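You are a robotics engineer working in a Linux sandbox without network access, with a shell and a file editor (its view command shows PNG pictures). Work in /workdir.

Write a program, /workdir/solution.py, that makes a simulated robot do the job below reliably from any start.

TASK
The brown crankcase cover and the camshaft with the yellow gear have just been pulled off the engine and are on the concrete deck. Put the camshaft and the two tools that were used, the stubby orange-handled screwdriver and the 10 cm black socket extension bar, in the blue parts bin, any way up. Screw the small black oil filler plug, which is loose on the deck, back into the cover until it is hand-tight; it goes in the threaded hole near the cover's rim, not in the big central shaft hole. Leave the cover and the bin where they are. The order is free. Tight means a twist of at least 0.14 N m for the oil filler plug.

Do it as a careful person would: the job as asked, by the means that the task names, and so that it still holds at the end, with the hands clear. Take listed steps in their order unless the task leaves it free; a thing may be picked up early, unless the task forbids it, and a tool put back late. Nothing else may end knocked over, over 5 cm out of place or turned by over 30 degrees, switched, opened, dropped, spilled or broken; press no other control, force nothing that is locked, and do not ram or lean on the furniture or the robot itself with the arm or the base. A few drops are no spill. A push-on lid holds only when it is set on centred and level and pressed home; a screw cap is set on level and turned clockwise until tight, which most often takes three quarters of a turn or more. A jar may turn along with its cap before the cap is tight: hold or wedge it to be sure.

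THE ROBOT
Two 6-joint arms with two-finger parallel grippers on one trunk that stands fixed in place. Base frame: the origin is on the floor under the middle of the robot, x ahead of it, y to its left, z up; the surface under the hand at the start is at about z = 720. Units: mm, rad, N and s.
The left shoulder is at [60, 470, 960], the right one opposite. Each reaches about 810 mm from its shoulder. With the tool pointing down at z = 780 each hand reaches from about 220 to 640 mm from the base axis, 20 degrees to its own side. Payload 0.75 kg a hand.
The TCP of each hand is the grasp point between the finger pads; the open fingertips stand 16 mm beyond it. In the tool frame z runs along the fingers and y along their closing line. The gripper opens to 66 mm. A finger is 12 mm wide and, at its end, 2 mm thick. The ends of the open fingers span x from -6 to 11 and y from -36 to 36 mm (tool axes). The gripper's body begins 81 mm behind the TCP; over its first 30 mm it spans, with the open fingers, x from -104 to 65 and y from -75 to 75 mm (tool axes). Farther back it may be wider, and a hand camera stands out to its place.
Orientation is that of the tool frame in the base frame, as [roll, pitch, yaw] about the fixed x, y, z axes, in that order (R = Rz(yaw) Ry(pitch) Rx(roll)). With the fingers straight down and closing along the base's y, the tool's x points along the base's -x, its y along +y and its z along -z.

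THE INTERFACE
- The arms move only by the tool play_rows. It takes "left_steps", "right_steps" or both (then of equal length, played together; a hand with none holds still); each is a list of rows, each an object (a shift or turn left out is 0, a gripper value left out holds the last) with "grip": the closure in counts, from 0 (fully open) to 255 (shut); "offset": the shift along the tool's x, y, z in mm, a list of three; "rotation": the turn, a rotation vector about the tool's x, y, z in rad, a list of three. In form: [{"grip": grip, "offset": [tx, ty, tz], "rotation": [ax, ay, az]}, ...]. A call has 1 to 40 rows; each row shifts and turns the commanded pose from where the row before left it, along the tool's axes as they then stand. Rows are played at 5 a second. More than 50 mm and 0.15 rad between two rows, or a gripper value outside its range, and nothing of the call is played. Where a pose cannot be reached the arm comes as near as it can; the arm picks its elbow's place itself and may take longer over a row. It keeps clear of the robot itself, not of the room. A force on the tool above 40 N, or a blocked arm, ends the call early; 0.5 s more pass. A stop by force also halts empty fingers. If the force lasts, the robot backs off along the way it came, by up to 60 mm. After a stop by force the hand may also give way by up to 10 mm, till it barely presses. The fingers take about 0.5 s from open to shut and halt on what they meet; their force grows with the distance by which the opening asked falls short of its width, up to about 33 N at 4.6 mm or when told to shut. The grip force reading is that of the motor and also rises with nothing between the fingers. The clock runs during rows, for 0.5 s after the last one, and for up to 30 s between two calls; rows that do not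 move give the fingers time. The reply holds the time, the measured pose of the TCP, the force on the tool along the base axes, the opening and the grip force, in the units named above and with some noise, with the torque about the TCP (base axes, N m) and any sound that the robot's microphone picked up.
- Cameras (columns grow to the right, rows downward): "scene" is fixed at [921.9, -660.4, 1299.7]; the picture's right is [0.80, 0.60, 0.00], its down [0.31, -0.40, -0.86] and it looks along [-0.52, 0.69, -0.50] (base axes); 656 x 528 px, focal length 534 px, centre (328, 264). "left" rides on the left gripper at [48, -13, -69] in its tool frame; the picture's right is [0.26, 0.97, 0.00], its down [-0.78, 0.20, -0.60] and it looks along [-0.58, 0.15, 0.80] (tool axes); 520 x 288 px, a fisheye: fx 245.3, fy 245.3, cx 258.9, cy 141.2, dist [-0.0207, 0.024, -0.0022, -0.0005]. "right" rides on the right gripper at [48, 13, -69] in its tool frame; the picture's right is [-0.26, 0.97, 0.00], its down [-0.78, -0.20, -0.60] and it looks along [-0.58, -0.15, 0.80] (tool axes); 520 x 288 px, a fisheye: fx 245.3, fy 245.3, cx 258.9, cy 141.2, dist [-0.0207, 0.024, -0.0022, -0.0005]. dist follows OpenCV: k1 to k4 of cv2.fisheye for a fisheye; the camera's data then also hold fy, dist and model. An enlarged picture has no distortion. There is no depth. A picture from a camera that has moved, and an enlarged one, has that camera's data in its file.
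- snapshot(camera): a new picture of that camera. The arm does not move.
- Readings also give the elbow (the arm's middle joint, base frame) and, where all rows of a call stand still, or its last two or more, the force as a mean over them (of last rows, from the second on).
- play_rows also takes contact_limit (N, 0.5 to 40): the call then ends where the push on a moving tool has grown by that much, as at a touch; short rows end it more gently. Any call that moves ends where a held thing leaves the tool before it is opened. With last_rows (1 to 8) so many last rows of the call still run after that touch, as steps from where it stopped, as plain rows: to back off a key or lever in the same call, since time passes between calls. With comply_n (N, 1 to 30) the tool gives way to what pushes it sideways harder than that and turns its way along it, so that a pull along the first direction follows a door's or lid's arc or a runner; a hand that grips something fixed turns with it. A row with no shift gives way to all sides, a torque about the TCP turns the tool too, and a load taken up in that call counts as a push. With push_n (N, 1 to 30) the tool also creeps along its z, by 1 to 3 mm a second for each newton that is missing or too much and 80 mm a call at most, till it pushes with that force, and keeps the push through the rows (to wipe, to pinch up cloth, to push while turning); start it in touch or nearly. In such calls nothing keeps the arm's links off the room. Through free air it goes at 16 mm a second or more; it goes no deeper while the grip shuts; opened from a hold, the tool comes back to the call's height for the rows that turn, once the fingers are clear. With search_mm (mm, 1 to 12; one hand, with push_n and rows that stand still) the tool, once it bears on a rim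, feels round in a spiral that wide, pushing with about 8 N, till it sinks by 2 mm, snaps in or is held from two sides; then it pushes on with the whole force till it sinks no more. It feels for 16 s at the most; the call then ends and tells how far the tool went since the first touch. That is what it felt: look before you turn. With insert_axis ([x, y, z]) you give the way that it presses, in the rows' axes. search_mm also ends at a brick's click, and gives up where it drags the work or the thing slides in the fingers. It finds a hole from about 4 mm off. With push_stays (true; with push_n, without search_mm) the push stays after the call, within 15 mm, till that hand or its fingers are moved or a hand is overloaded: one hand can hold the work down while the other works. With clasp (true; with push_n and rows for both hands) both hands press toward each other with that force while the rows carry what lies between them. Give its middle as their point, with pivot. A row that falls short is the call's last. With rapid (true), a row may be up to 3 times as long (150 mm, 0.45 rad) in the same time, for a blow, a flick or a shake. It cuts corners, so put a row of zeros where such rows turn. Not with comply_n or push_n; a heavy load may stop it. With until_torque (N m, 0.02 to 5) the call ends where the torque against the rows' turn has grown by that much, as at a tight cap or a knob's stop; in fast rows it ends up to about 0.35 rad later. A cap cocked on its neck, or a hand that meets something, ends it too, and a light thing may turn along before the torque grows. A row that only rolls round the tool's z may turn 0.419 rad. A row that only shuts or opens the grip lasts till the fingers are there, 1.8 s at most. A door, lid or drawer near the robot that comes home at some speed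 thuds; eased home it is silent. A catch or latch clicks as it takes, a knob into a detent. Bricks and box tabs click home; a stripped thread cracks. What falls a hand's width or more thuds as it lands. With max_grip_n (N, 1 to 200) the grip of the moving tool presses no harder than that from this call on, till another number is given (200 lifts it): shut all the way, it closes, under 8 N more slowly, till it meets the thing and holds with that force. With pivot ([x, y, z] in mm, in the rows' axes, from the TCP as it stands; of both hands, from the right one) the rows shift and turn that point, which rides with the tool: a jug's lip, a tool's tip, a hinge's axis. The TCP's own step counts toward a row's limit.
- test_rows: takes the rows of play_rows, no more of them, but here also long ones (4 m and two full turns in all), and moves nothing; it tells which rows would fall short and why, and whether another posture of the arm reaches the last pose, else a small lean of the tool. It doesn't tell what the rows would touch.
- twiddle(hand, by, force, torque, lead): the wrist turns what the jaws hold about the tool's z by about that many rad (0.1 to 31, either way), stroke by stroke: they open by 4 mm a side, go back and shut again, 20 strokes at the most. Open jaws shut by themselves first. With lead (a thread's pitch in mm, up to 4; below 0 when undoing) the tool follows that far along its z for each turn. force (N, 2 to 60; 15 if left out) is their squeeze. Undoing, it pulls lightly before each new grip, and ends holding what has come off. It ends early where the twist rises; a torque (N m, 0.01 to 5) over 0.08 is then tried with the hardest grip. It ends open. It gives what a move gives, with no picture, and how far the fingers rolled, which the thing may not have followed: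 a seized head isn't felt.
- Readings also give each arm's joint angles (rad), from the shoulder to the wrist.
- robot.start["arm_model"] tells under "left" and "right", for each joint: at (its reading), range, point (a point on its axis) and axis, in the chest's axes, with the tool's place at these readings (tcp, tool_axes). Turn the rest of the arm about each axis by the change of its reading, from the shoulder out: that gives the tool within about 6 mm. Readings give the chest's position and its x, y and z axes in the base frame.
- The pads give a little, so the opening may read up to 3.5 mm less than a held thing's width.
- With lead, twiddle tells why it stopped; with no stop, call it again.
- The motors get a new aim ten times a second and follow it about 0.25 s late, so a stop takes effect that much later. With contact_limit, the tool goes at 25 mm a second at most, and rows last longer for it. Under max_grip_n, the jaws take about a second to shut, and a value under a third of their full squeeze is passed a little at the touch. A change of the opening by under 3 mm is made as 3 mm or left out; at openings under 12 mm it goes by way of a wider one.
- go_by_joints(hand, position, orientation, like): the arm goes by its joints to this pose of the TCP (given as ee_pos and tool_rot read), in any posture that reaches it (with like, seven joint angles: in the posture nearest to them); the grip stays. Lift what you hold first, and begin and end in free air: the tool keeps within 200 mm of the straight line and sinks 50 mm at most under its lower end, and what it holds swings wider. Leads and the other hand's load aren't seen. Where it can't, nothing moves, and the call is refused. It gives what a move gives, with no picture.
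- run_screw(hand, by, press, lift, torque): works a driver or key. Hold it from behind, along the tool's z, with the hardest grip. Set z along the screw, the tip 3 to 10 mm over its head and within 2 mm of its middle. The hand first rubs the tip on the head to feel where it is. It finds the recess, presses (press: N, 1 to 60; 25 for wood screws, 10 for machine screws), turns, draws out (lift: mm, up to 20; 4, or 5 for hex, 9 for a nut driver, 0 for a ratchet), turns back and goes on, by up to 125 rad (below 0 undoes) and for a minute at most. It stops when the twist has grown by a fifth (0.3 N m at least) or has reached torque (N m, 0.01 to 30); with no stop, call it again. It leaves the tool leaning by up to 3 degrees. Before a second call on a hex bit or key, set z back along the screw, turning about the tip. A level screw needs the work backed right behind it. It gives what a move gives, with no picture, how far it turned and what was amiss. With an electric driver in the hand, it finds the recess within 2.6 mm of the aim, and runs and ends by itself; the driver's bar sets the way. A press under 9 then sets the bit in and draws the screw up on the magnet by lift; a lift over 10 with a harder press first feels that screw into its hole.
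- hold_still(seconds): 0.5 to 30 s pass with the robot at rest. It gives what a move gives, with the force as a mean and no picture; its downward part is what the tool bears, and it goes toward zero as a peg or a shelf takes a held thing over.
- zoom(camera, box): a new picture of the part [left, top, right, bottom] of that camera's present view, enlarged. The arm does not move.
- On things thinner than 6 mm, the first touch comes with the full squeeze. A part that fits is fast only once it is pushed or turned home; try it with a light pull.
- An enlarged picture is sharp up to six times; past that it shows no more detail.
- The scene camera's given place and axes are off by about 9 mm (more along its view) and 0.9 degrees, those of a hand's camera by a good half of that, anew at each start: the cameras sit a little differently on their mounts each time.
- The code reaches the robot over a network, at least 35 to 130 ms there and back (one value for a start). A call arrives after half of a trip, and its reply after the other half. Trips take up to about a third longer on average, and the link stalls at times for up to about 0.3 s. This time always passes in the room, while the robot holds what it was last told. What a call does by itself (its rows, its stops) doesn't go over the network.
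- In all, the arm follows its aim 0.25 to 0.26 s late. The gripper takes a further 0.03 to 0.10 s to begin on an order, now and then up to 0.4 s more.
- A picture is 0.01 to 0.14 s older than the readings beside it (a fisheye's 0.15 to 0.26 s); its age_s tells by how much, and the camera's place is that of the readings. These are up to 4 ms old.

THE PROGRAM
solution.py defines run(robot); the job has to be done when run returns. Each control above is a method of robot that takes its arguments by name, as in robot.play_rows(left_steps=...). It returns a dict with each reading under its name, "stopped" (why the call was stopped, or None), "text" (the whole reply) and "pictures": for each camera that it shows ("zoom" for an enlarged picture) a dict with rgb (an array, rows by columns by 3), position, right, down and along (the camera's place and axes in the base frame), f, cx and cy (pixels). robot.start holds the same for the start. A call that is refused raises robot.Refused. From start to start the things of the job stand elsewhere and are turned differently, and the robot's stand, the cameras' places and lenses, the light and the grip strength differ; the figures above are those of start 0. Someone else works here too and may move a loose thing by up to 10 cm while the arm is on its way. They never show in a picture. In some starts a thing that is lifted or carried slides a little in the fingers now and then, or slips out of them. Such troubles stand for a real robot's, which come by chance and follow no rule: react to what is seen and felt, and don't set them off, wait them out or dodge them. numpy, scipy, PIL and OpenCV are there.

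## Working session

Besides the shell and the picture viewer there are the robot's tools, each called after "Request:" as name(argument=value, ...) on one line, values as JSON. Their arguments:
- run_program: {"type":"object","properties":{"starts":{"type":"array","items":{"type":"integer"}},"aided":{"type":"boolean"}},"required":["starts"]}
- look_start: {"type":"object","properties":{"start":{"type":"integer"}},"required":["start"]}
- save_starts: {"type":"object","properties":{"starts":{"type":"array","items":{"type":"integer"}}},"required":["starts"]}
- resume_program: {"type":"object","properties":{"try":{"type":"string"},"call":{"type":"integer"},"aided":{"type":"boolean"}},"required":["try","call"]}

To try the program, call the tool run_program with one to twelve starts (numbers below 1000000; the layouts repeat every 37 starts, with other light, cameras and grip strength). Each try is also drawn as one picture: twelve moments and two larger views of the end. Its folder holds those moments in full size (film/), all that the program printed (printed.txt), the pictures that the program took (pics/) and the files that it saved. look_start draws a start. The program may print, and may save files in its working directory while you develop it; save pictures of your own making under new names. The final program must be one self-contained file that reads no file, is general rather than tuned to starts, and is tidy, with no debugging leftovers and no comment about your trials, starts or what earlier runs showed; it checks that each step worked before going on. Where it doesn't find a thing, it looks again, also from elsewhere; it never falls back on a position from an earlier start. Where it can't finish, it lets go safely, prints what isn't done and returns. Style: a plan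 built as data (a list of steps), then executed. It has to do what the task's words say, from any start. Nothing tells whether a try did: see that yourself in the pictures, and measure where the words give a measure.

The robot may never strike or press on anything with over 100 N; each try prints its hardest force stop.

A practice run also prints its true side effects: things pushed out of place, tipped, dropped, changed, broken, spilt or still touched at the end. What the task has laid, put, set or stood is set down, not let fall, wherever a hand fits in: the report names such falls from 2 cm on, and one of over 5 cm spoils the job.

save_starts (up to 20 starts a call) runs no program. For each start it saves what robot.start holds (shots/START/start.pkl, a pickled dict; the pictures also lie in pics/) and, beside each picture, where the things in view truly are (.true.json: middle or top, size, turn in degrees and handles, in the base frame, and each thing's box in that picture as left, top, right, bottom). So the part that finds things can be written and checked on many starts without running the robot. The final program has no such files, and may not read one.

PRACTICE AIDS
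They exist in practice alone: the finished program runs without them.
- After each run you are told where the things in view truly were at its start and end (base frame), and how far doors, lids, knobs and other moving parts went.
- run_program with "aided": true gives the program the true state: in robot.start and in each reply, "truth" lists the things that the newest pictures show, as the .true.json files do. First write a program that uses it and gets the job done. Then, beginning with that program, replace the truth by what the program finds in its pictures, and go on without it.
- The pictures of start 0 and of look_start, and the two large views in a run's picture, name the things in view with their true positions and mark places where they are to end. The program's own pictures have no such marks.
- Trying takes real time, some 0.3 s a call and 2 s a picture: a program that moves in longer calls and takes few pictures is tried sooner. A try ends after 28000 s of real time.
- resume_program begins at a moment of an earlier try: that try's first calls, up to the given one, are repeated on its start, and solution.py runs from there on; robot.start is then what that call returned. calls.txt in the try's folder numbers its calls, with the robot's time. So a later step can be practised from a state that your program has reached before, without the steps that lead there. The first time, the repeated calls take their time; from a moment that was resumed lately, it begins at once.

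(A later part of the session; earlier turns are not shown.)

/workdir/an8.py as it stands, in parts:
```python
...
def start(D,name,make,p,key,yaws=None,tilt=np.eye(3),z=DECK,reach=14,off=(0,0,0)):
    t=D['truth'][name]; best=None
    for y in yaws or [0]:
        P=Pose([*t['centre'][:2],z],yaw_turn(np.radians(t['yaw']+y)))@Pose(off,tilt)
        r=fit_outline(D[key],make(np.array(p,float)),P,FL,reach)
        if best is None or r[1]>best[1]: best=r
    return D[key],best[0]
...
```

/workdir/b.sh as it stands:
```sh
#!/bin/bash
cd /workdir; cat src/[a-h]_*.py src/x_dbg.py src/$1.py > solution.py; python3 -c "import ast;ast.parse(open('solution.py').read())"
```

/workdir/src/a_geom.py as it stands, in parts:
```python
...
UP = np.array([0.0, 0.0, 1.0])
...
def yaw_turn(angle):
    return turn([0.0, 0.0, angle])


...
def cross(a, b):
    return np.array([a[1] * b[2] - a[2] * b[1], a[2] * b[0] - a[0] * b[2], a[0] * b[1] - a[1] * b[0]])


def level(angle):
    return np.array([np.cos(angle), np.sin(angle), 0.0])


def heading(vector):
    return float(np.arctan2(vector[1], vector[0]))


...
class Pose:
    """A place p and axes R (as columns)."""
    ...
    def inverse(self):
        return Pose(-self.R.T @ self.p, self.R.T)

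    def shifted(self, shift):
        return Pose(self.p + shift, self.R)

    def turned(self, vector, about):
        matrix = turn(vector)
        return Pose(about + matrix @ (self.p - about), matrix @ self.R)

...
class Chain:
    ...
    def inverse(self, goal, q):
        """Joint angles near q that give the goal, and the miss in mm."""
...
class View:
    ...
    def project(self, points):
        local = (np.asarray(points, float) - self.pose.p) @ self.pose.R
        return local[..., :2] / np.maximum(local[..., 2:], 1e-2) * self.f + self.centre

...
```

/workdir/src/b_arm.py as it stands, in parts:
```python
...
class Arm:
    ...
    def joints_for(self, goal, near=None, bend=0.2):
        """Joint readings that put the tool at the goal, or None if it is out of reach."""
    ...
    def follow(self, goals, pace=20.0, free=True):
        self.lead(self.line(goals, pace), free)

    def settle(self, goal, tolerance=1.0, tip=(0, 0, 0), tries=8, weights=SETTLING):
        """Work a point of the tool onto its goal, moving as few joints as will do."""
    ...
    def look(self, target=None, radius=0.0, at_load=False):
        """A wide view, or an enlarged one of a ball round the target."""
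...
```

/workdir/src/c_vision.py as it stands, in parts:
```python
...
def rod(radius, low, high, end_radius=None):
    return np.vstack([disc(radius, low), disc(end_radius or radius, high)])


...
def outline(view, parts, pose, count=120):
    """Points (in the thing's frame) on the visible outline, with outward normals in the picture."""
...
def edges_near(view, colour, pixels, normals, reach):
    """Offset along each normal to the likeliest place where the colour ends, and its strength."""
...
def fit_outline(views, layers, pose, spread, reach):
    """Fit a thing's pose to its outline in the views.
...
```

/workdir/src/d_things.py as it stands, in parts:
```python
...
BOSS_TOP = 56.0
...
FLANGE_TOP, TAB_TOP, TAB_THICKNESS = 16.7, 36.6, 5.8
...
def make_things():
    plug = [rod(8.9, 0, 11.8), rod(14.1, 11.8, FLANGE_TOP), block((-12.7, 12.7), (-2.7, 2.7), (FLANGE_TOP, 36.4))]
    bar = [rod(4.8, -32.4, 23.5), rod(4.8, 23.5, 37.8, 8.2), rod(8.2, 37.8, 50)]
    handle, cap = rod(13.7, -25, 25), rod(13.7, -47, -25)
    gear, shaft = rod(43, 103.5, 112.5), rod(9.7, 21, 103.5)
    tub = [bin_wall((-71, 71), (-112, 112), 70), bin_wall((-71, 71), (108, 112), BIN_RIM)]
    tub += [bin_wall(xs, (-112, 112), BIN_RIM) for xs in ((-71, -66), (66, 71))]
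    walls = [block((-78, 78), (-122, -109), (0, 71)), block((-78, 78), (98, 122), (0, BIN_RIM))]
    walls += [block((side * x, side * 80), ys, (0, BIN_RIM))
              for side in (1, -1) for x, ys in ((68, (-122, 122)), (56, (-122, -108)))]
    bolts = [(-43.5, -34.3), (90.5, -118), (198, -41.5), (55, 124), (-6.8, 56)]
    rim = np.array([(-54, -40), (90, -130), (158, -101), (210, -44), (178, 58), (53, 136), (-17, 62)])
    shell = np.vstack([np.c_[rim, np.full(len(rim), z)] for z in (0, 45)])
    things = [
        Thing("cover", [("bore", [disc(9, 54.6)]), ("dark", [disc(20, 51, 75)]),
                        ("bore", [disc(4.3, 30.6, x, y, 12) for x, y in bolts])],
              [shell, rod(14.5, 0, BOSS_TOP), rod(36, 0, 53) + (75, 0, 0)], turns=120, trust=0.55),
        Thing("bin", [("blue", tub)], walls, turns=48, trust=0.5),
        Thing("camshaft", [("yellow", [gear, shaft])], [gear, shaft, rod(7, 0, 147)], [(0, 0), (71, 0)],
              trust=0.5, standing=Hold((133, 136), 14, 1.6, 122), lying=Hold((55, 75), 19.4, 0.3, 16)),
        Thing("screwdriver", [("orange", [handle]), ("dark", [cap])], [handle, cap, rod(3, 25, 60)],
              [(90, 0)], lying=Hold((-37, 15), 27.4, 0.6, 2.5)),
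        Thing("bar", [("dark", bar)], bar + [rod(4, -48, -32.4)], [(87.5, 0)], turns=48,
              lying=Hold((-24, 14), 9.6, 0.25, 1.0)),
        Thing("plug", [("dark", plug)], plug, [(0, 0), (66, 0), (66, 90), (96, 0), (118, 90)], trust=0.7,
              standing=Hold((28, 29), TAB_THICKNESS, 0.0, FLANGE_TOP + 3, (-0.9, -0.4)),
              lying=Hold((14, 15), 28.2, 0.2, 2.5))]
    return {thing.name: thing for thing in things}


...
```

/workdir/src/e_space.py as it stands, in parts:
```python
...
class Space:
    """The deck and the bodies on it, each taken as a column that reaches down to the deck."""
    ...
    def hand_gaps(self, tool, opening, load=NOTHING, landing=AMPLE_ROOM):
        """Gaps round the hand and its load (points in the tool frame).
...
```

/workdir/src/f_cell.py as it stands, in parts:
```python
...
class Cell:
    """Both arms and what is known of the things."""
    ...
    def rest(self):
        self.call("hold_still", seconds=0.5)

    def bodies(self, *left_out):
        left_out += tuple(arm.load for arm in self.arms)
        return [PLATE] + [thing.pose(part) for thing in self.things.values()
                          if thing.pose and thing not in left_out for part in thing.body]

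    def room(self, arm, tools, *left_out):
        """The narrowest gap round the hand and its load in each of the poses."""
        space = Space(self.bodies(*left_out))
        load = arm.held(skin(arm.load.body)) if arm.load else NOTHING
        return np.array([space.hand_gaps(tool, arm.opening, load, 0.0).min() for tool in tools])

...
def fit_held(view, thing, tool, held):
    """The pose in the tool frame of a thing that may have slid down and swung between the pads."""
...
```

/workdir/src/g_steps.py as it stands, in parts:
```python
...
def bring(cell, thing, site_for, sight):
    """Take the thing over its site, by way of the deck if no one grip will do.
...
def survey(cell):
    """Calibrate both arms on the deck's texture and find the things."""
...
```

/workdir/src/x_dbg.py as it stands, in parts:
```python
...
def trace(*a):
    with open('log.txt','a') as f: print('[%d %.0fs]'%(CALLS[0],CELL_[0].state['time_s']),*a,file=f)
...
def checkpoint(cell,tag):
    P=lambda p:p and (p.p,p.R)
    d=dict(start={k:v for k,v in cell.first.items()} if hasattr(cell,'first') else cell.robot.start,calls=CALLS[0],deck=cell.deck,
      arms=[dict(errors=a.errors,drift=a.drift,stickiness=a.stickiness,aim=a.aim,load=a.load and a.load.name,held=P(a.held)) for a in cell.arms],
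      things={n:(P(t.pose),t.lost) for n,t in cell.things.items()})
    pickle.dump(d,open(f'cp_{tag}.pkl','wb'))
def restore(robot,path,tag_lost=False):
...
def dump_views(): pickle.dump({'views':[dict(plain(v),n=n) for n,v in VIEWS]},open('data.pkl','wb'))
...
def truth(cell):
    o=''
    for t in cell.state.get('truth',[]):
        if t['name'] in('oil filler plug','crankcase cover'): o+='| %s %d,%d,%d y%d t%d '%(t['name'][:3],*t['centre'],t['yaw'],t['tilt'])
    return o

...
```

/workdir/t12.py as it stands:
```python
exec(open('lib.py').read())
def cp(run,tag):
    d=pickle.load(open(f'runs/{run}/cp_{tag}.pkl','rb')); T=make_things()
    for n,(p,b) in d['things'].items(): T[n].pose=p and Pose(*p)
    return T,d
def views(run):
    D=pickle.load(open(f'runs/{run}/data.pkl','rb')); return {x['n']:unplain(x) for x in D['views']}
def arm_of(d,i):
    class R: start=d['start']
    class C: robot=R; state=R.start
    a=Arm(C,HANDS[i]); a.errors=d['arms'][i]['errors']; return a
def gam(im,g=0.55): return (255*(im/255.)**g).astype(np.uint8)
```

```bash
cd /workdir; for r in 019_start1 020_start0; do grep -E "PECK|hole|STOP" runs/$r/log.txt | cut -c1-200 | sed 's/| cra.*| oil/oil/'; cat runs/$r/printed.txt; done; grep -E "seen" runs/019_start1/log.txt | head -8;  sed -n 10,45p runs/019_start1/log.txt | cut -c1-160
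```

```text
[237 374s] hole 1.0 [ 1.53  1.09 -2.08]
[252 397s] PECK (0, 0) from 3.6 crossing [0.12 0.17 0.  ] in [ 0.44 -1.17  1.06] tilt [1.07 0.66] oil 529,-107,795 y-9 t3 
[259 406s] PECK (-1, 0) from 3.7 crossing [-1.11  0.12  0.  ] in [-1.48 -0.84 -4.09] tilt [1.02 0.49] oil 527,-106,790 y-8 t3 
[274 425s] PECK (1, 0) from 4.4 crossing [1.21 0.   0.  ] in [ 2.21 -0.2   1.14] tilt [ 1.45 -0.09] oil 531,-107,795 y-8 t3 
[282 436s] PECK (0, 1) from 2.1 crossing [-0.06  0.81  0.  ] in [0.97 1.46 0.9 ] tilt [1.4  0.13] oil 530,-105,795 y-8 t3 
[298 454s] PECK (0, -1) from 3.1 crossing [ 0.26 -0.98  0.  ] in [ 1.09 -1.38  1.13] tilt [ 1.79 -0.12] oil 529,-108,795 y-9 t3 
[311 471s] PECK (-2, 0) from 3.8 crossing [-2.23  0.21  0.  ] in [-1.71 -0.79  0.3 ] tilt [1.65 0.45] oil 526,-106,794 y-8 t3 
[329 492s] PECK (-1, 1) from 4.2 crossing [0.3  0.98 0.  ] in [1.07 0.85 0.8 ] tilt [1.61 0.45] oil 530,-105,795 y-8 t2 
[347 513s] PECK (-1, -1) from 3.7 crossing [-1.3  -0.76  0.  ] in [-0.87 -0.93 -3.72] tilt [2.38 0.01] oil 527,-107,787 y-8 t4 
[357 526s] PECK (1, 1) from 3.3 crossing [1.12 0.74 0.  ] in [1.97 1.68 1.32] tilt [ 2.17 -0.58] oil 531,-106,795 y-8 t3 
[375 547s] PECK (1, -1) from 2.7 crossing [ 0.6  -0.86  0.  ] in [ 1.6  -0.3   0.69] tilt [ 2.53 -0.68] oil 530,-107,795 y-8 t4 
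[384 558s] PECK (0, 2) from 3.3 crossing [-0.12  1.83  0.  ] in [-0.38  1.44  0.04] tilt [2.59 0.31] oil 529,-105,795 y-8 t3 
[393 570s] PECK (0, -2) from 2.7 crossing [ 0.22 -1.86  0.  ] in [-0.25 -1.42  0.31] tilt [ 2.76 -0.41] oil 528,-108,795 y-8 t4 
[400 580s] PECK (2, 0) from 2.3 crossing [ 1.98 -0.02  0.  ] in [2.03 0.82 1.01] tilt [ 2.66 -0.77] oil 531,-106,795 y-8 t4 
[418 601s] PECK (-3, 0) from 3.4 crossing [-3.07 -0.27  0.  ] in [-3.84 -0.36  0.23] tilt [2.96 0.16] oil 525,-106,794 y-8 t4 
[436 622s] PECK (-0.5, 0.5) from 3.2 crossing [-0.59  0.28  0.  ] in [-0.05  1.54  0.7 ] tilt [ 2.69 -0.3 ] oil 529,-105,795 y-8 t3 
[454 643s] PECK (-0.5, -0.5) from 5.1 crossing [-0.71 -0.66  0.  ] in [ 0.37 -0.26  0.42] tilt [ 2.99 -1.33] oil 529,-107,795 y-9 t4 
[210 428s] hole 0.97 [ 0.94  0.89 -2.08]
[229 456s] PECK (0, 0) from 5.6 crossing [0.08 0.2  0.  ] in [ 0.06 -0.32  0.71] tilt [-0.22  1.6 ] oil 529,-220,794 y-63 t3 
[247 478s] PECK (-1, 0) from 3.4 crossing [-1.36  0.25  0.  ] in [-1.86  0.19  1.9 ] tilt [-0.61  2.2 ] oil 528,-218,795 y-63 t3 
[263 497s] PECK (1, 0) from 3.1 crossing [ 1.04 -0.29  0.  ] in [ 0.39 -0.34  0.9 ] tilt [-0.55  2.43] oil 529,-220,794 y-64 t3 
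[276 514s] PECK (0, 1) from 6.0 crossing [0.19 0.99 0.  ] in [0.18 2.37 1.56] tilt [-1.16  2.88] oil 531,-219,795 y-63 t3 
[291 532s] PECK (0, -1) from 3.2 crossing [ 0.06 -1.02  0.  ] in [-0.23 -0.82  0.88] tilt [-0.69  3.09] oil 528,-219,794 y-63 t3 
[301 546s] PECK (-2, 0) from 5.2 crossing [-2.22 -0.12  0.  ] in [-2.22  1.19  1.99] tilt [-0.92  3.28] oil 529,-217,795 y-63 t2 
[310 558s] PECK (-1, 1) from 3.7 crossing [-0.76  0.98  0.  ] in [-0.62  2.13  1.71] tilt [-0.75  3.48] oil 530,-218,795 y-63 t2 
[328 580s] PECK (-1, -1) from 5.5 crossing [-0.22 -1.05  0.  ] in [-0.02 -0.32 -2.7 ] tilt [-1.08  3.3 ] oil 528,-219,791 y-63 t2 
[341 597s] PECK (1, 1) from 3.9 crossing [1.18 1.14 0.  ] in [2.49 1.65 1.12] tilt [-0.91  3.61] oil 531,-220,795 y-62 t2 
[358 618s] PECK (1, -1) from 5.2 crossing [ 0.82 -0.93  0.  ] in [2.69 0.8  1.44] tilt [-1.13  2.93] oil 530,-222,794 y-63 t2 
[367 631s] PECK (0, 2) from 5.6 crossing [0.08 1.97 0.  ] in [0.41 3.05 1.58] tilt [-1.13  3.21] oil 531,-218,795 y-63 t2 
[385 652s] PECK (0, -2) from 4.8 crossing [ 0.24 -1.69  0.  ] in [ 0.12 -1.24  1.11] tilt [-1.1   3.28] oil 528,-220,794 y-62 t3 
[396 667s] PECK (2, 0) from 4.4 crossing [ 2.09 -0.25  0.  ] in [2.85 0.   1.21] tilt [-0.9   3.19] oil 530,-222,795 y-64 t2 
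[405 680s] PECK (-3, 0) from 4.8 crossing [-3.07  0.12  0.  ] in [-2.48  0.79  1.3 ] tilt [-1.41  3.57] oil 528,-216,795 y-63 t3 
[423 701s] PECK (-0.5, 0.5) from 3.2 crossing [-1.15  0.55  0.  ] in [-1.36 -0.21  1.84] tilt [-1.12  3.4 ] oil 528,-218,795 y-62 t2 
[436 718s] PECK (-0.5, -0.5) from 3.5 crossing [-0.69 -0.58  0.  ] in [-0.56 -0.43  1.03] tilt [-0.99  3.45] oil 528,-219,794 y-62 t3 
[245 387s] seen 1.0 [13.44  1.2  39.91] 1.0 [ 0.18 -0.51  0.  ]
[256 401s] seen 1.0 [13.37  1.5  39.77] 1.0 [0.1  0.14 0.  ]
[263 411s] seen 1.0 [13.47  1.63 39.9 ] 1.0 [-0.08 -0.11  0.  ]
[278 429s] seen 1.0 [13.51  1.65 40.07] 1.0 [-0.13  0.1   0.  ]
[286 440s] seen 0.98 [13.38  1.5  39.85] 1.0 [ 0.23 -0.07  0.  ]
[302 459s] seen 1.0 [13.28  1.39 40.07] 1.0 [-0.17 -0.02  0.  ]
[315 475s] seen 1.0 [13.4   1.5  40.04] 1.0 [0.09 0.05 0.  ]
[333 496s] seen 1.0 [13.3   1.39 40.02] 1.0 [ 0.03 -0.04  0.  ]
[248 391s]    settle [-1.23 -1.72  0.55 -0.05 -0.01 -0.02] [ 0.   -0.    0.    0.   10.06  0.  ]
[249 392s]    settle [-0.74  0.81  0.01  0.08 -0.05  0.03] [ 0.   -0.    0.    5.32  0.    2.58]
[250 393s]    settle [-0.03  0.59  0.06  0.05 -0.07  0.06] [ 0.   -2.26  0.    1.89 -1.71  0.  ]
[251 394s]    settle [ 0.69 -1.43  0.31 -0.08 -0.13  0.07] [ 0.   -2.09 -0.   -6.8   2.24 -6.73]
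[252 397s] PECK (0, 0) from 3.6 crossing [0.12 0.17 0.  ] in [ 0.44 -1.17  1.06] tilt [1.07 0.66] | cra 448,-145,748 y178 t0 | oil 529,-107,795 y-9 t3 
[256 401s] seen 1.0 [13.37  1.5  39.77] 1.0 [0.1  0.14 0.  ]
[258 404s]    settle [ 0.38 -0.45 -0.05 -0.04 -0.02  0.01] [ 0.   -0.    0.   -2.84  0.   -2.23]
[259 406s] PECK (-1, 0) from 3.7 crossing [-1.11  0.12  0.  ] in [-1.48 -0.84 -4.09] tilt [1.02 0.49] | cra 448,-145,748 y178 t0 | oil 527,-106,790 y-8 t3 
[263 411s] seen 1.0 [13.47  1.63 39.9 ] 1.0 [-0.08 -0.11  0.  ]
[265 414s]    settle [-1.02 -0.64  0.47 -0.11  0.01  0.04] [ 0.   -4.88  5.68  0.    0.    0.  ]
[266 415s]    settle [-1.15 -0.25  0.41 -0.08  0.02  0.04] [ 0.   -2.37 -0.    4.02  5.    0.  ]
[267 416s]    settle [ 0.73  0.86 -0.08 -0.03 -0.08  0.07] [ 0.   -0.   -4.76  0.    0.    3.23]
[268 417s]    settle [-0.16  0.32 -0.31 -0.12 -0.03  0.1 ] [0.   3.81 0.   0.   0.   0.  ]
[269 418s]    settle [ 0.69 -0.81 -0.17 -0.16 -0.1   0.11] [ 0.    2.79  0.   -5.09  0.   -5.57]
[270 419s]    settle [-1.    0.31  0.22 -0.01 -0.02  0.07] [ 0.   -2.83  2.43  4.5   0.    0.  ]
[271 420s]    settle [ 0.57  0.02  0.09 -0.01 -0.13  0.06] [ 0.   -2.46 -0.   -2.23 -1.78  0.  ]
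[272 421s]    settle [-0.58  1.26  0.06  0.04 -0.07  0.05] [ 0.   -2.74 -0.    6.14 -2.    0.  ]
[273 422s]    settle [ 0.69 -0.72  0.05 -0.1  -0.12  0.05] [ 0.    0.    0.   -4.88  0.   -2.86]
[274 425s] PECK (1, 0) from 4.4 crossing [1.21 0.   0.  ] in [ 2.21 -0.2   1.14] tilt [ 1.45 -0.09] | cra 448,-145,748 y178 t0 | oil 531,-107,795 y-8 t3 
[278 429s] seen 1.0 [13.51  1.65 40.07] 1.0 [-0.13  0.1   0.  ]
[280 432s]    settle [ 0.42  0.37 -0.14  0.03 -0.01  0.  ] [ 0.   0.   0.   0.  -2.6  0. ]
[281 433s]    settle [ 0.31  0.26 -0.08  0.03 -0.01  0.  ] [ 0.    0.    0.    0.   -1.86  0.  ]
[282 436s] PECK (0, 1) from 2.1 crossing [-0.06  0.81  0.  ] in [0.97 1.46 0.9 ] tilt [1.4  0.13] | cra 448,-145,748 y178 t0 | oil 530,-105,795 y-8 t3 
[286 440s] seen 0.98 [13.38  1.5  39.85] 1.0 [ 0.23 -0.07  0.  ]
[288 443s]    settle [-1.33  1.05 -0.03  0.03  0.01 -0.01] [0.   0.   0.   8.41 0.   0.  ]
[289 444s]    settle [ 0.51 -0.74  0.21 -0.13 -0.11  0.02] [ 0.   -1.8   0.   -4.48  0.    0.  ]
[290 445s]    settle [-0.48  0.48  0.21 -0.06 -0.04  0.03] [ 0.   -2.86  0.    3.42  0.    0.  ]
[291 446s]    settle [ 1.16 -0.14  0.04 -0.08 -0.15  0.03] [ 0.   -0.   -3.13 -4.51  0.    0.  ]
[292 447s]    settle [-0.45 -1.    0.12 -0.16 -0.03  0.01] [0. 0. 0. 0. 5. 0.]
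[293 448s]    settle [-1.52  0.57 -0.22 -0.12  0.04  0.06] [0.   3.15 2.83 7.22 0.   0.  ]
[294 449s]    settle [ 0.95 -0.48 -0.39 -0.17 -0.1   0.07] [ 0.    4.47  0.   -5.45 -1.96  0.  ]
[295 450s]    settle [-1.02  0.8   0.06 -0.05 -0.02  0.04] [0.   0.   0.   6.38 0.   0.  ]
[296 451s]    settle [ 0.38  0.21  0.2  -0.04 -0.13  0.05] [ 0.   -4.23  0.    0.    0.    0.  ]
[297 452s]    settle [ 0.69 -1.05  0.29 -0.15 -0.14  0.06] [ 0.   -2.29  0.   -6.22  0.    0.  ]
[298 454s] PECK (0, -1) from 3.1 crossing [ 0.26 -0.98  0.  ] in [ 1.09 -1.38  1.13] tilt [ 1.79 -0.12] | cra 448,-145,748 y178 t0 | oil 529,-108,795 y-9 t3 
[302 459s] seen 1.0 [13.28  1.39 40.07] 1.0 [-0.17 -0.02  0.  ]
```

```bash
cd /workdir
export OMP_NUM_THREADS=1 OPENBLAS_NUM_THREADS=1 && grep -h -A12 '"oil filler plug"' shots/*/pics/000_right.true.json | tr -d ' \n' | grep -o '"size":\[[^]]*\]' | sort | uniq -c | sort -rn | head -5; cat > t13.py <<'E'
exec(open('t12.py').read())
T,d=cp('017_start0',5); V=views('017_start0'); plug=T['plug']
for lo,hi in ((243,256),(273,284),(296,308),(350,361),(413,425)):
    hv=[V[k] for k in V if lo<k<hi]
    o=[]
    for r in (13.8,14.1,14.4,14.7):
        head=[('dark',[rod(r,11.8,FLANGE_TOP),plug.body[2]])]
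        pose,share=max((fit_outline(hv,head,Pose(plug.pose.p+2*UP,yaw_turn(y)),[6,6,4,.01,.01,.5],7) for y in (np.radians(50),np.radians(116))),key=lambda f:f[1])
        res=[]
        for v in hv:
            P,n=outline(v,head[0][1],pose); px=v.project(pose(P)); off,st=edges_near(v,'dark',px,n,6); sc=v.f/np.linalg.norm(v.pose.p-pose.p-15*UP)
            fl=(P[:,2]<FLANGE_TOP+.01)&(np.hypot(P[:,0],P[:,1])>13.5)&(st>0.2); res+=list(off[fl]/sc)
        o.append('r%.1f s%.2f z%.1f off %.2f+-%.2f'%(r,share,pose.p[2],np.median(res),np.std(res)))
    print(len(hv),' | '.join(o))
E
python3 t13.py
```

```text
     22 "size":[85.0,85.0,147.0]
     22 "size":[82.0,68.0,18.0]
     22 "size":[29.0,29.0,37.0]
     22 "size":[246.0,205.0,56.0]
     22 "size":[150.0,235.0,125.0]
3 r13.8 s0.78 z767.1 off 0.36+-0.40 | r14.1 s0.80 z767.5 off 0.20+-0.31 | r14.4 s0.80 z767.7 off -0.04+-0.23 | r14.7 s0.81 z767.6 off -0.34+-0.29
3 r13.8 s0.88 z767.2 off 0.37+-0.38 | r14.1 s0.93 z767.3 off 0.16+-0.28 | r14.4 s0.92 z767.4 off -0.08+-0.20 | r14.7 s0.91 z767.3 off -0.38+-0.24
3 r13.8 s0.85 z766.1 off 0.35+-0.42 | r14.1 s0.91 z766.3 off 0.15+-0.37 | r14.4 s0.89 z766.4 off -0.06+-0.30 | r14.7 s0.89 z766.4 off -0.32+-0.31
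3 r13.8 s0.88 z764.1 off 0.39+-0.42 | r14.1 s0.92 z764.3 off 0.17+-0.33 | r14.4 s0.91 z764.4 off -0.08+-0.29 | r14.7 s0.89 z764.4 off -0.38+-0.30
3 r13.8 s0.90 z763.5 off 0.31+-0.45 | r14.1 s0.94 z763.6 off 0.11+-0.37 | r14.4 s0.93 z763.8 off -0.08+-0.31 | r14.7 s0.92 z763.7 off -0.35+-0.30
```

```bash
cd /workdir && sed -i 's/rod(8.9, 0, 11.8), rod(14.1, 11.8, FLANGE_TOP)/rod(9, 0, 11.8), rod(14.35, 11.8, FLANGE_TOP)/; s/disc(9, 54.6)/disc(9, 53.4)/; s/lying=Hold((14, 15), 28.2/lying=Hold((14, 15), 28.7/' src/d_things.py && sed -i '/trace("   settle"/d' src/b_arm.py && cat > src/x_exp9.py <<'E'
np.set_printoptions(precision=1)
def run(robot):
    s=1 if robot.start['time_s']<360 else 0
    cell=restore(robot,f'/workdir/runs/017_start{s}/cp_3.pkl'); plug=cell.things['plug']; cover=cell.things['cover']
    try:
        arm, place = bring(cell, plug, hole_site, sight_hole)
        for (ahead, aside), way in itertools.product([(0, 0),(-1.5,0),(1.5,0),(0,1.5),(0,-1.5)], (0, 90, 180)):
            cell.rest()
            view = arm.look(arm.pose(arm.held(plug.middle)), plug.radius + 25, at_load=True)
            held, share = fit_held(view, plug, arm.pose, arm.held)
            plug.pose, arm.held = plug.pose @ arm.held.inverse() @ held, held
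            pose, s2 = fit_outline([view], cover.layers[:1], cover.pose, [3, 3, 0.01, 1e-4, 1e-4, 1e-4], 4)
            trace('seen', round(share,2), held.p, round(s2,2), pose.p-cover.pose.p, 'tilt', np.degrees((place@held).R[:2,2]))
            if s2>0.7: cover.pose=pose
            F=yaw_turn(heading(place.R[:, 2])); low=F@level(np.radians(way))
            rim = cover.pose(BOSS_TOP*UP); aim=rim+F@(ahead,aside,0)
            place = place.turned(cross((place@held).R[:,2],UP),place(held.p))
            def at(tilt,along,up): return place.shifted(aim+along*low+up*UP-place(held.p)).turned(tilt*cross(UP,low),aim+along*low+up*UP)
            rel=lambda:F.T@(arm.pose(held.p)-rim)
            arm.follow([at(.21,-2.5,6)], pace=8)
            arm.settle(at(.21,-2.5,6), 1.0, held.p, 4)
            o=[rel()]
            arm.follow([at(.21,-2.5,-1)], pace=2, free=False); o.append(rel())
            arm.follow([at(.21,5,-4)], pace=1.5, free=False); o.append(rel())
            arm.follow([at(0,1,-10)], pace=5, free=False); o.append(rel())
            trace("TILT", way, (ahead, aside), *o, 'IN' if o[-1][2]<-4 else 'out', truth(cell))
            arm.follow([at(0,0,22)], pace=5)
    except Exception: traceback.print_exc(file=__import__('sys').stdout)
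    dump_views()
E
./b.sh x_exp9
```

```text
(no output)
```

Request:
resume_program(try="017_start1", call=215, aided=true)

```text
start 1: the program ran to its end; ended at 574 s after 145 calls; force stops 0; side effects: oil plug is still touched; picture: runs/021_start1/film.png
truly, at the start (base frame, mm): camshaft middle [260.0, 213.0, 793.0], turned -158.0 degrees; parts bin top [559.0, 164.0, 724.0], turned 67.0 degrees; stubby screwdriver middle [371.0, 215.0, 734.0], turned 97.0 degrees; parts bin middle [559.0, 164.0, 782.0], turned 67.0 degrees; extension bar middle [260.0, -9.0, 729.0], turned -66.0 degrees; crankcase cover middle [448.0, -145.0, 748.0], turned 178.0 degrees
truly, at the end (base frame, mm): camshaft middle [529.0, 179.0, 797.0], turned -62.0 degrees; stubby screwdriver middle [594.0, 169.0, 748.0], turned 112.0 degrees; parts bin middle [559.0, 164.0, 782.0], turned 67.0 degrees; extension bar middle [579.0, 155.0, 733.0], turned 9.0 degrees; crankcase cover middle [422.0, -157.0, 748.0], turned 177.0 degrees; oil filler plug middle [505.0, -119.0, 819.0], turned -13.0 degrees
```

```bash
cd /workdir; for r in runs/021_start1; do grep -E "TILT|hole|STOP|seen" $r/log.txt | cut -c1-220 ; cat $r/printed.txt; done
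```

```text
[236 374s] hole 1.0 [ 1.4  1.1 -1.4]
[241 384s] seen 0.96 [12.8  0.9 35.1] 1.0 [ 0.5 -0.7  0. ] tilt [0.5 0.1]
[246 394s] TILT 0 (0, 0) [-2.3 -0.2  6.2] [-2.8 -0.6 -0.1] [ 0.2  0.7 -2.6] [ 1.4  0.1 -8.2] IN | cra 449,-145,748 y178 t0 | oil 528,-106,786 y-13 t0 
[249 397s] seen 1.0 [12.6  1.  35.1] 1.0 [-1.8 -2.6 -0. ] tilt [-0.2 -0. ]
[255 408s] TILT 90 (0, 0) [-0.4 -2.7  6.5] [-1.3 -4.5  0.4] [ 0.6  0.1 -2.4] [ 0.3  1.7 -8. ] IN | cra 447,-145,748 y178 t0 | oil 526,-107,786 y-13 t0 
[258 411s] seen 1.0 [12.5  1.3 35.3] 1.0 [-1.6 -1.5 -0. ] tilt [-0.2 -0.1]
[263 420s] TILT 180 (0, 0) [ 2.5 -0.   6.3] [ 3.2  0.2 -0.3] [-0.7 -0.7 -1.5] [-1.9  0.3 -7.4] IN | cra 441,-147,748 y178 t0 | oil 520,-109,786 y-12 t0 
[266 423s] seen 1.0 [13.8  1.3 36.7] 0.99 [-5.3 -2.4 -0. ] tilt [ 0.4 -0.2]
[270 432s] TILT 0 (-1.5, 0) [-3.9 -0.5  5.5] [-4.8 -1.5 -0.7] [ 0.3  0.3 -3.2] [ 0.9 -1.  -9.1] IN | cra 438,-151,748 y177 t0 | oil 518,-113,786 y-13 t0 
[273 435s] seen 1.0 [14.4  0.9 36.4] 1.0 [-3.8 -3.2 -0. ] tilt [0.4 0. ]
[277 444s] TILT 90 (-1.5, 0) [-2.3 -2.5  6.6] [-0.4 -0.5  0.7] [ 0.9  0.6 -1.4] [-0.6  1.1 -9. ] IN | cra 434,-152,748 y178 t0 | oil 514,-114,786 y-13 t0 
[280 447s] seen 1.0 [14.4  1.1 36.2] 1.0 [-2.1 -0.2 -0. ] tilt [ 0.1 -0.1]
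[288 460s] TILT 180 (-1.5, 0) [2.2 0.1 7.3] [ 1.   0.8 -1.5] [-2.  -1.7 -2. ] [-2.4 -0.4 -7.1] IN | cra 429,-154,748 y178 t0 | oil 508,-115,788 y-13 t9 
[291 463s] seen 1.0 [15.6  1.3 35.3] 1.0 [-4.5 -0.2 -0. ] tilt [ 2.7 -0.7]
[295 471s] TILT 0 (1.5, 0) [-0.9 -0.3  4.8] [-0.7 -0.4 -0.5] [ 1.   0.8 -2.4] [ 1.   1.3 -7. ] IN | cra 431,-153,748 y178 t0 | oil 510,-115,788 y-13 t4 
[298 474s] seen 1.0 [13.8  1.1 34.6] 1.0 [ 2.7 -0.1  0. ] tilt [-2.1  0.6]
[303 484s] TILT 90 (1.5, 0) [ 1.7 -2.7  5.3] [ 1.1 -2.8  0.6] [2.1 2.2 0.2] [2.2 2.2 0.5] out | cra 433,-152,748 y178 t0 | oil 513,-115,794 y-13 t2 
[306 486s] seen 1.0 [13.3  1.  34.8] 1.0 [1.9 1.9 0. ] tilt [-0.7  0.3]
[313 498s] TILT 180 (1.5, 0) [ 3.6 -0.1  4.8] [ 4.6 -0.1  1.1] [-0.5 -0.3 -1.3] [-1.2  0.4 -7.5] IN | cra 433,-152,748 y178 t0 | oil 513,-114,786 y-13 t0 
[316 501s] seen 1.0 [12.4  1.2 34.8] 1.0 [ 0.  -0.7  0. ] tilt [-0.7  0.1]
[321 510s] TILT 0 (0, 1.5) [-1.6  1.2  5.8] [-2.1 -0.3  0.2] [ 0.3  1.5 -2.5] [ 1.9  1.8 -5.6] IN | cra 437,-151,748 y177 t0 | oil 516,-114,788 y-12 t9 
[324 514s] seen 1.0 [10.6  1.3 35.4] 1.0 [ 3.7 -0.8  0. ] tilt [-3.2  0.7]
[329 523s] TILT 90 (0, 1.5) [-0.4 -1.6  5.9] [-0.7 -2.   0.6] [ 0.2  2.6 -2.2] [-0.3  4.2 -7. ] IN | cra 437,-150,748 y178 t0 | oil 517,-112,786 y-12 t0 
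[332 526s] seen 1.0 [10.5  1.4 36. ] 1.0 [-2.3  0.9 -0. ] tilt [-0.4  0.1]
[336 535s] TILT 180 (0, 1.5) [1.9 1.8 6.8] [ 1.5  0.3 -0.2] [-0.5 -0.1 -1.4] [-1.3  0.9 -6.1] IN | cra 432,-151,748 y177 t0 | oil 512,-114,787 y-13 t2 
[339 538s] seen 1.0 [11.1  1.2 37. ] 1.0 [-4.3 -0.9 -0. ] tilt [0.  0.1]
[345 548s] TILT 0 (0, -1.5) [-2.7 -1.2  5.6] [-2.5 -1.1  0.2] [-0.1  0.9 -3.2] [ 1.3 -0.2 -6.8] IN | cra 431,-153,748 y177 t0 | oil 511,-117,788 y-13 t8 
[348 551s] seen 0.93 [10.3  0.9 37. ] 1.0 [ 0.2 -1.8  0. ] tilt [-1.7  0.6]
[352 560s] TILT 90 (0, -1.5) [-0.1 -4.8  6.2] [-0.2 -1.6  0.3] [ 0.3 -0.3 -2.5] [-0.2  0.9 -8.7] IN | cra 429,-153,748 y177 t0 | oil 509,-117,786 y-13 t0 
[355 563s] seen 1.0 [10.4  1.3 37.3] 1.0 [-3.2 -1.5 -0. ] tilt [-0.3 -0.1]
[359 571s] TILT 180 (0, -1.5) [ 1.9 -0.8  5.7] [ 2.2 -0.9  0. ] [-0.5 -1.2 -1.1] [-1.8 -1.4 -9. ] IN | cra 423,-157,748 y177 t0 | oil 503,-120,786 y-13 t0 
```

```bash
cd /workdir
python3 - <<'E'
s=open('src/x_exp9.py').read()
s=s.replace("""    s=1 if robot.start['time_s']<360 else 0
    cell=restore(robot,f'/workdir/runs/017_start{s}/cp_3.pkl'); plug""","    cell=Cell(robot); survey(cell); checkpoint(cell,0); plug")
s=s.replace("[(0, 0),(-1.5,0),(1.5,0),(0,1.5),(0,-1.5)], (0, 90, 180))","[(0, 0),(-1,1),(1,-1)], (0, 45, 90, -135, 180))")
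s=s.replace("            arm.follow([at(.21,-2.5,6)], pace=8)\n","""            if arm.joints_for(at(.21,5,6)) is None: trace('TILT',way,'no reach'); continue
            trace('room',cell.room(arm,[at(.21,5,-4)],plug), Space(cell.bodies()).hand_gaps(at(.21,5,-4),6).min(), np.degrees(np.arccos(-at(.21,5,-4).R[2,2])))
            if Space(cell.bodies()).hand_gaps(at(.21,5,-4),6).min()<3: continue
            arm.follow([at(.21,-2.5,6)], pace=8)
""").replace("at(.21,5,-4)], pace","at(.21,4,-4)], pace").replace("at(0,1,-10)","at(0,0,-10)")
open('src/x_exp9.py','w').write(s)
E
./b.sh x_exp9
```

```text
(no output)
```

Request:
run_program(starts=[14,6], aided=true)

```text
start 14: the program ran to its end; ended at 141 s after 92 calls; force stops 0; side effects: oil plug is still touched; picture: runs/022_start14/film.png
truly, at the start (base frame, mm): camshaft middle [351.0, 253.0, 793.0], turned -14.0 degrees; parts bin top [646.0, 289.0, 724.0], turned 159.0 degrees; stubby screwdriver middle [370.0, 441.0, 734.0], turned 55.0 degrees; parts bin middle [646.0, 289.0, 782.0], turned 159.0 degrees; extension bar middle [340.0, 40.0, 729.0], turned -109.0 degrees; crankcase cover middle [567.0, -49.0, 748.0], turned 161.0 degrees; oil filler plug middle [650.0, -240.0, 738.0], turned 0.0 degrees
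truly, at the end (base frame, mm): camshaft middle [351.0, 253.0, 793.0], turned -14.0 degrees; parts bin top [646.0, 289.0, 724.0], turned 159.0 degrees; stubby screwdriver middle [370.0, 441.0, 734.0], turned 55.0 degrees; parts bin middle [646.0, 289.0, 782.0], turned 159.0 degrees; extension bar middle [340.0, 40.0, 729.0], turned -109.0 degrees; crankcase cover middle [562.0, -52.0, 748.0], turned 159.0 degrees; oil filler plug middle [648.0, -46.0, 792.0], turned 35.0 degrees; plaster flake middle [454.0, 659.0, 721.0], turned -40.0 degrees
Traceback (most recent call last):
  File "solution.py", line 1679, in run
    arm.follow([at(.21,4,-4)], pace=1.5, free=False); o.append(rel())
    ~~~~~~~~~~^^^^^^^^^^^^^^^^^^^^^^^^^^^^^^^^^^^^^^
  File "solution.py", line 432, in follow
    self.lead(self.line(goals, pace), free)
              ~~~~~~~~~^^^^^^^^^^^^^
  File "solution.py", line 427, in line
    path.append(self.reach(last.toward(goal, (k + 1) / parts), path[-1], bend=0.1))
                ~~~~~~~~~~^^^^^^^^^^^^^^^^^^^^^^^^^^^^^^^^^^^^^^^^^^^^^^^^^^^^^^^^
  File "solution.py", line 355, in reach
    raise Trouble(f"the {self.hand} arm cannot reach {goal.p.round()}")
<run_path>.Trouble: the right arm cannot reach [639. -53. 809.]

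start 6: the program ran to its end; ended at 239 s after 161 calls; force stops 0; side effects: oil plug is still touched; picture: runs/022_start6/film.png
truly, at the start (base frame, mm): camshaft middle [363.0, 396.0, 793.0], turned 123.0 degrees; parts bin top [625.0, 372.0, 724.0], turned 26.0 degrees; stubby screwdriver middle [245.0, 407.0, 734.0], turned -50.0 degrees; parts bin middle [625.0, 372.0, 782.0], turned 26.0 degrees; extension bar middle [272.0, 147.0, 729.0], turned -17.0 degrees; crankcase cover middle [542.0, -5.0, 748.0], turned 117.0 degrees; oil filler plug middle [550.0, -190.0, 738.0], turned 0.0 degrees
truly, at the end (base frame, mm): camshaft middle [363.0, 396.0, 793.0], turned 123.0 degrees; parts bin top [625.0, 372.0, 724.0], turned 26.0 degrees; stubby screwdriver middle [245.0, 407.0, 734.0], turned -50.0 degrees; parts bin middle [625.0, 372.0, 782.0], turned 26.0 degrees; extension bar middle [272.0, 147.0, 729.0], turned -17.0 degrees; crankcase cover middle [528.0, -15.0, 748.0], turned 109.0 degrees; oil filler plug middle [595.0, -73.0, 817.0], turned 37.0 degrees; cover bolt middle [761.0, -410.0, 916.0], turned 85.0 degrees; 10 mm tee wrench middle [804.0, -385.0, 729.0], turned -90.0 degrees; plaster flake middle [354.0, 709.0, 721.0], turned -40.0 degrees
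```

```bash
cd /workdir; for r in runs/022_start*; do grep -E "TILT|hole|STOP|room" $r/log.txt | cut -c1-220 | sed 's/| cra.*| oil/oil/'; cat $r/printed.txt; done
```

```text
[66 106s] hole 0.96 [1.4 0.5 0.3]
[71 115s] TILT 0 no reach
[73 116s] TILT 45 no reach
[75 117s] room [-3.7] 13.279786086991976 48.543984205649494
[83 129s] TILT 90 (0, 0) [ 0.5 -1.8  7.2] [-0.8 -2.2 -1.4] [ 0.1  0.  -2.2] [ -1.   -0.6 -10. ] IN oil 652,-37,786 y36 t0 
[86 133s] room [-4.6] 13.758388665382427 56.385958881857114
Traceback (most recent call last):
  File "solution.py", line 1679, in run
    arm.follow([at(.21,4,-4)], pace=1.5, free=False); o.append(rel())
    ~~~~~~~~~~^^^^^^^^^^^^^^^^^^^^^^^^^^^^^^^^^^^^^^
  File "solution.py", line 432, in follow
    self.lead(self.line(goals, pace), free)
              ~~~~~~~~~^^^^^^^^^^^^^
  File "solution.py", line 427, in line
    path.append(self.reach(last.toward(goal, (k + 1) / parts), path[-1], bend=0.1))
                ~~~~~~~~~~^^^^^^^^^^^^^^^^^^^^^^^^^^^^^^^^^^^^^^^^^^^^^^^^^^^^^^^^
  File "solution.py", line 355, in reach
    raise Trouble(f"the {self.hand} arm cannot reach {goal.p.round()}")
<run_path>.Trouble: the right arm cannot reach [639. -53. 809.]
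[68 108s] hole 0.98 [ 1.1  0.9 -0.5]
[73 116s] TILT 0 no reach
[75 117s] TILT 45 no reach
[77 118s] room [-3.7] 13.737815176382696 35.13722846324265
[83 128s] TILT 90 (0, 0) [ 0.3 -2.3  4.7] [ 0.9 -1.8  0.4] [ 0.6 -0.3 -2.4] [ 0.4  0.2 -9. ] IN oil 613,-56,786 y37 t0 
[86 132s] room [-4.6] 14.05677377703114 42.35263016478919
[90 140s] TILT -135 (0, 0) [1.3 1.4 7.1] [ 1.9  1.5 -0.3] [-0.9  0.1 -0.5] [ 0.  -0.3 -9.1] IN oil 612,-58,786 y37 t0 
[93 143s] room [-4.3] 14.845280841654244 45.04165349630771
[101 155s] TILT 180 (0, 0) [2.4 0.3 6.1] [ 1.8 -0.4 -0.2] [-2.7 -0.6 -1. ] [-0.8 -0.4 -9.1] IN oil 610,-60,786 y37 t0 
[104 158s] TILT 0 no reach
[106 159s] TILT 45 no reach
[108 161s] room [-3.6] 14.270033027136606 33.784259058921606
[116 173s] TILT 90 (-1, 1) [-0.5 -0.7  6.1] [-0.8 -1.3 -1.1] [ 0.1  0.1 -1.8] [-0.4  0.9 -8.3] IN oil 605,-63,786 y37 t0 
[119 176s] room [-4.6] 14.616479224995373 41.10525250865377
[124 185s] TILT -135 (-1, 1) [0.3 2.7 5.6] [0.4 2.1 0.2] [-2.5  0.1 -1.2] [-1.3 -0.4 -8.7] IN oil 602,-68,786 y37 t0 
[127 188s] room [-4.3] 15.370233468589959 43.139985444723564
[131 196s] TILT 180 (-1, 1) [1.6 1.3 5.3] [1.2 1.5 0.6] [-2.1  0.5 -0.3] [ 2.4  0.4 -0.1] out oil 601,-68,794 y37 t1 
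[134 199s] TILT 0 no reach
[136 201s] TILT 45 no reach
[138 202s] room [-3.7] 15.408528598830344 32.67963108336152
[142 210s] TILT 90 (1, -1) [ 1.4 -2.7  6.3] [ 0.5 -3.  -1.1] [ 1.  -0.5 -3.3] [ 0.7  1.2 -9. ] IN oil 597,-69,786 y37 t0 
[145 213s] room [-4.6] 15.631300386104385 39.240059890093924
[153 225s] TILT -135 (1, -1) [ 2.9 -0.5  6.9] [ 2.9  0.5 -0.4] [ 0.1 -0.2 -1.7] [ 0.3 -1.  -9.2] IN oil 595,-72,786 y37 t0 
[156 228s] room [-4.3] 16.38097618703796 41.880092231990005
[160 236s] TILT 180 (1, -1) [ 3.1 -0.7  5.8] [ 2.1 -0.7 -0.6] [-1.5 -0.5 -1.7] [ 0.5 -0.9 -9.2] IN oil 594,-74,786 y37 t0 
```

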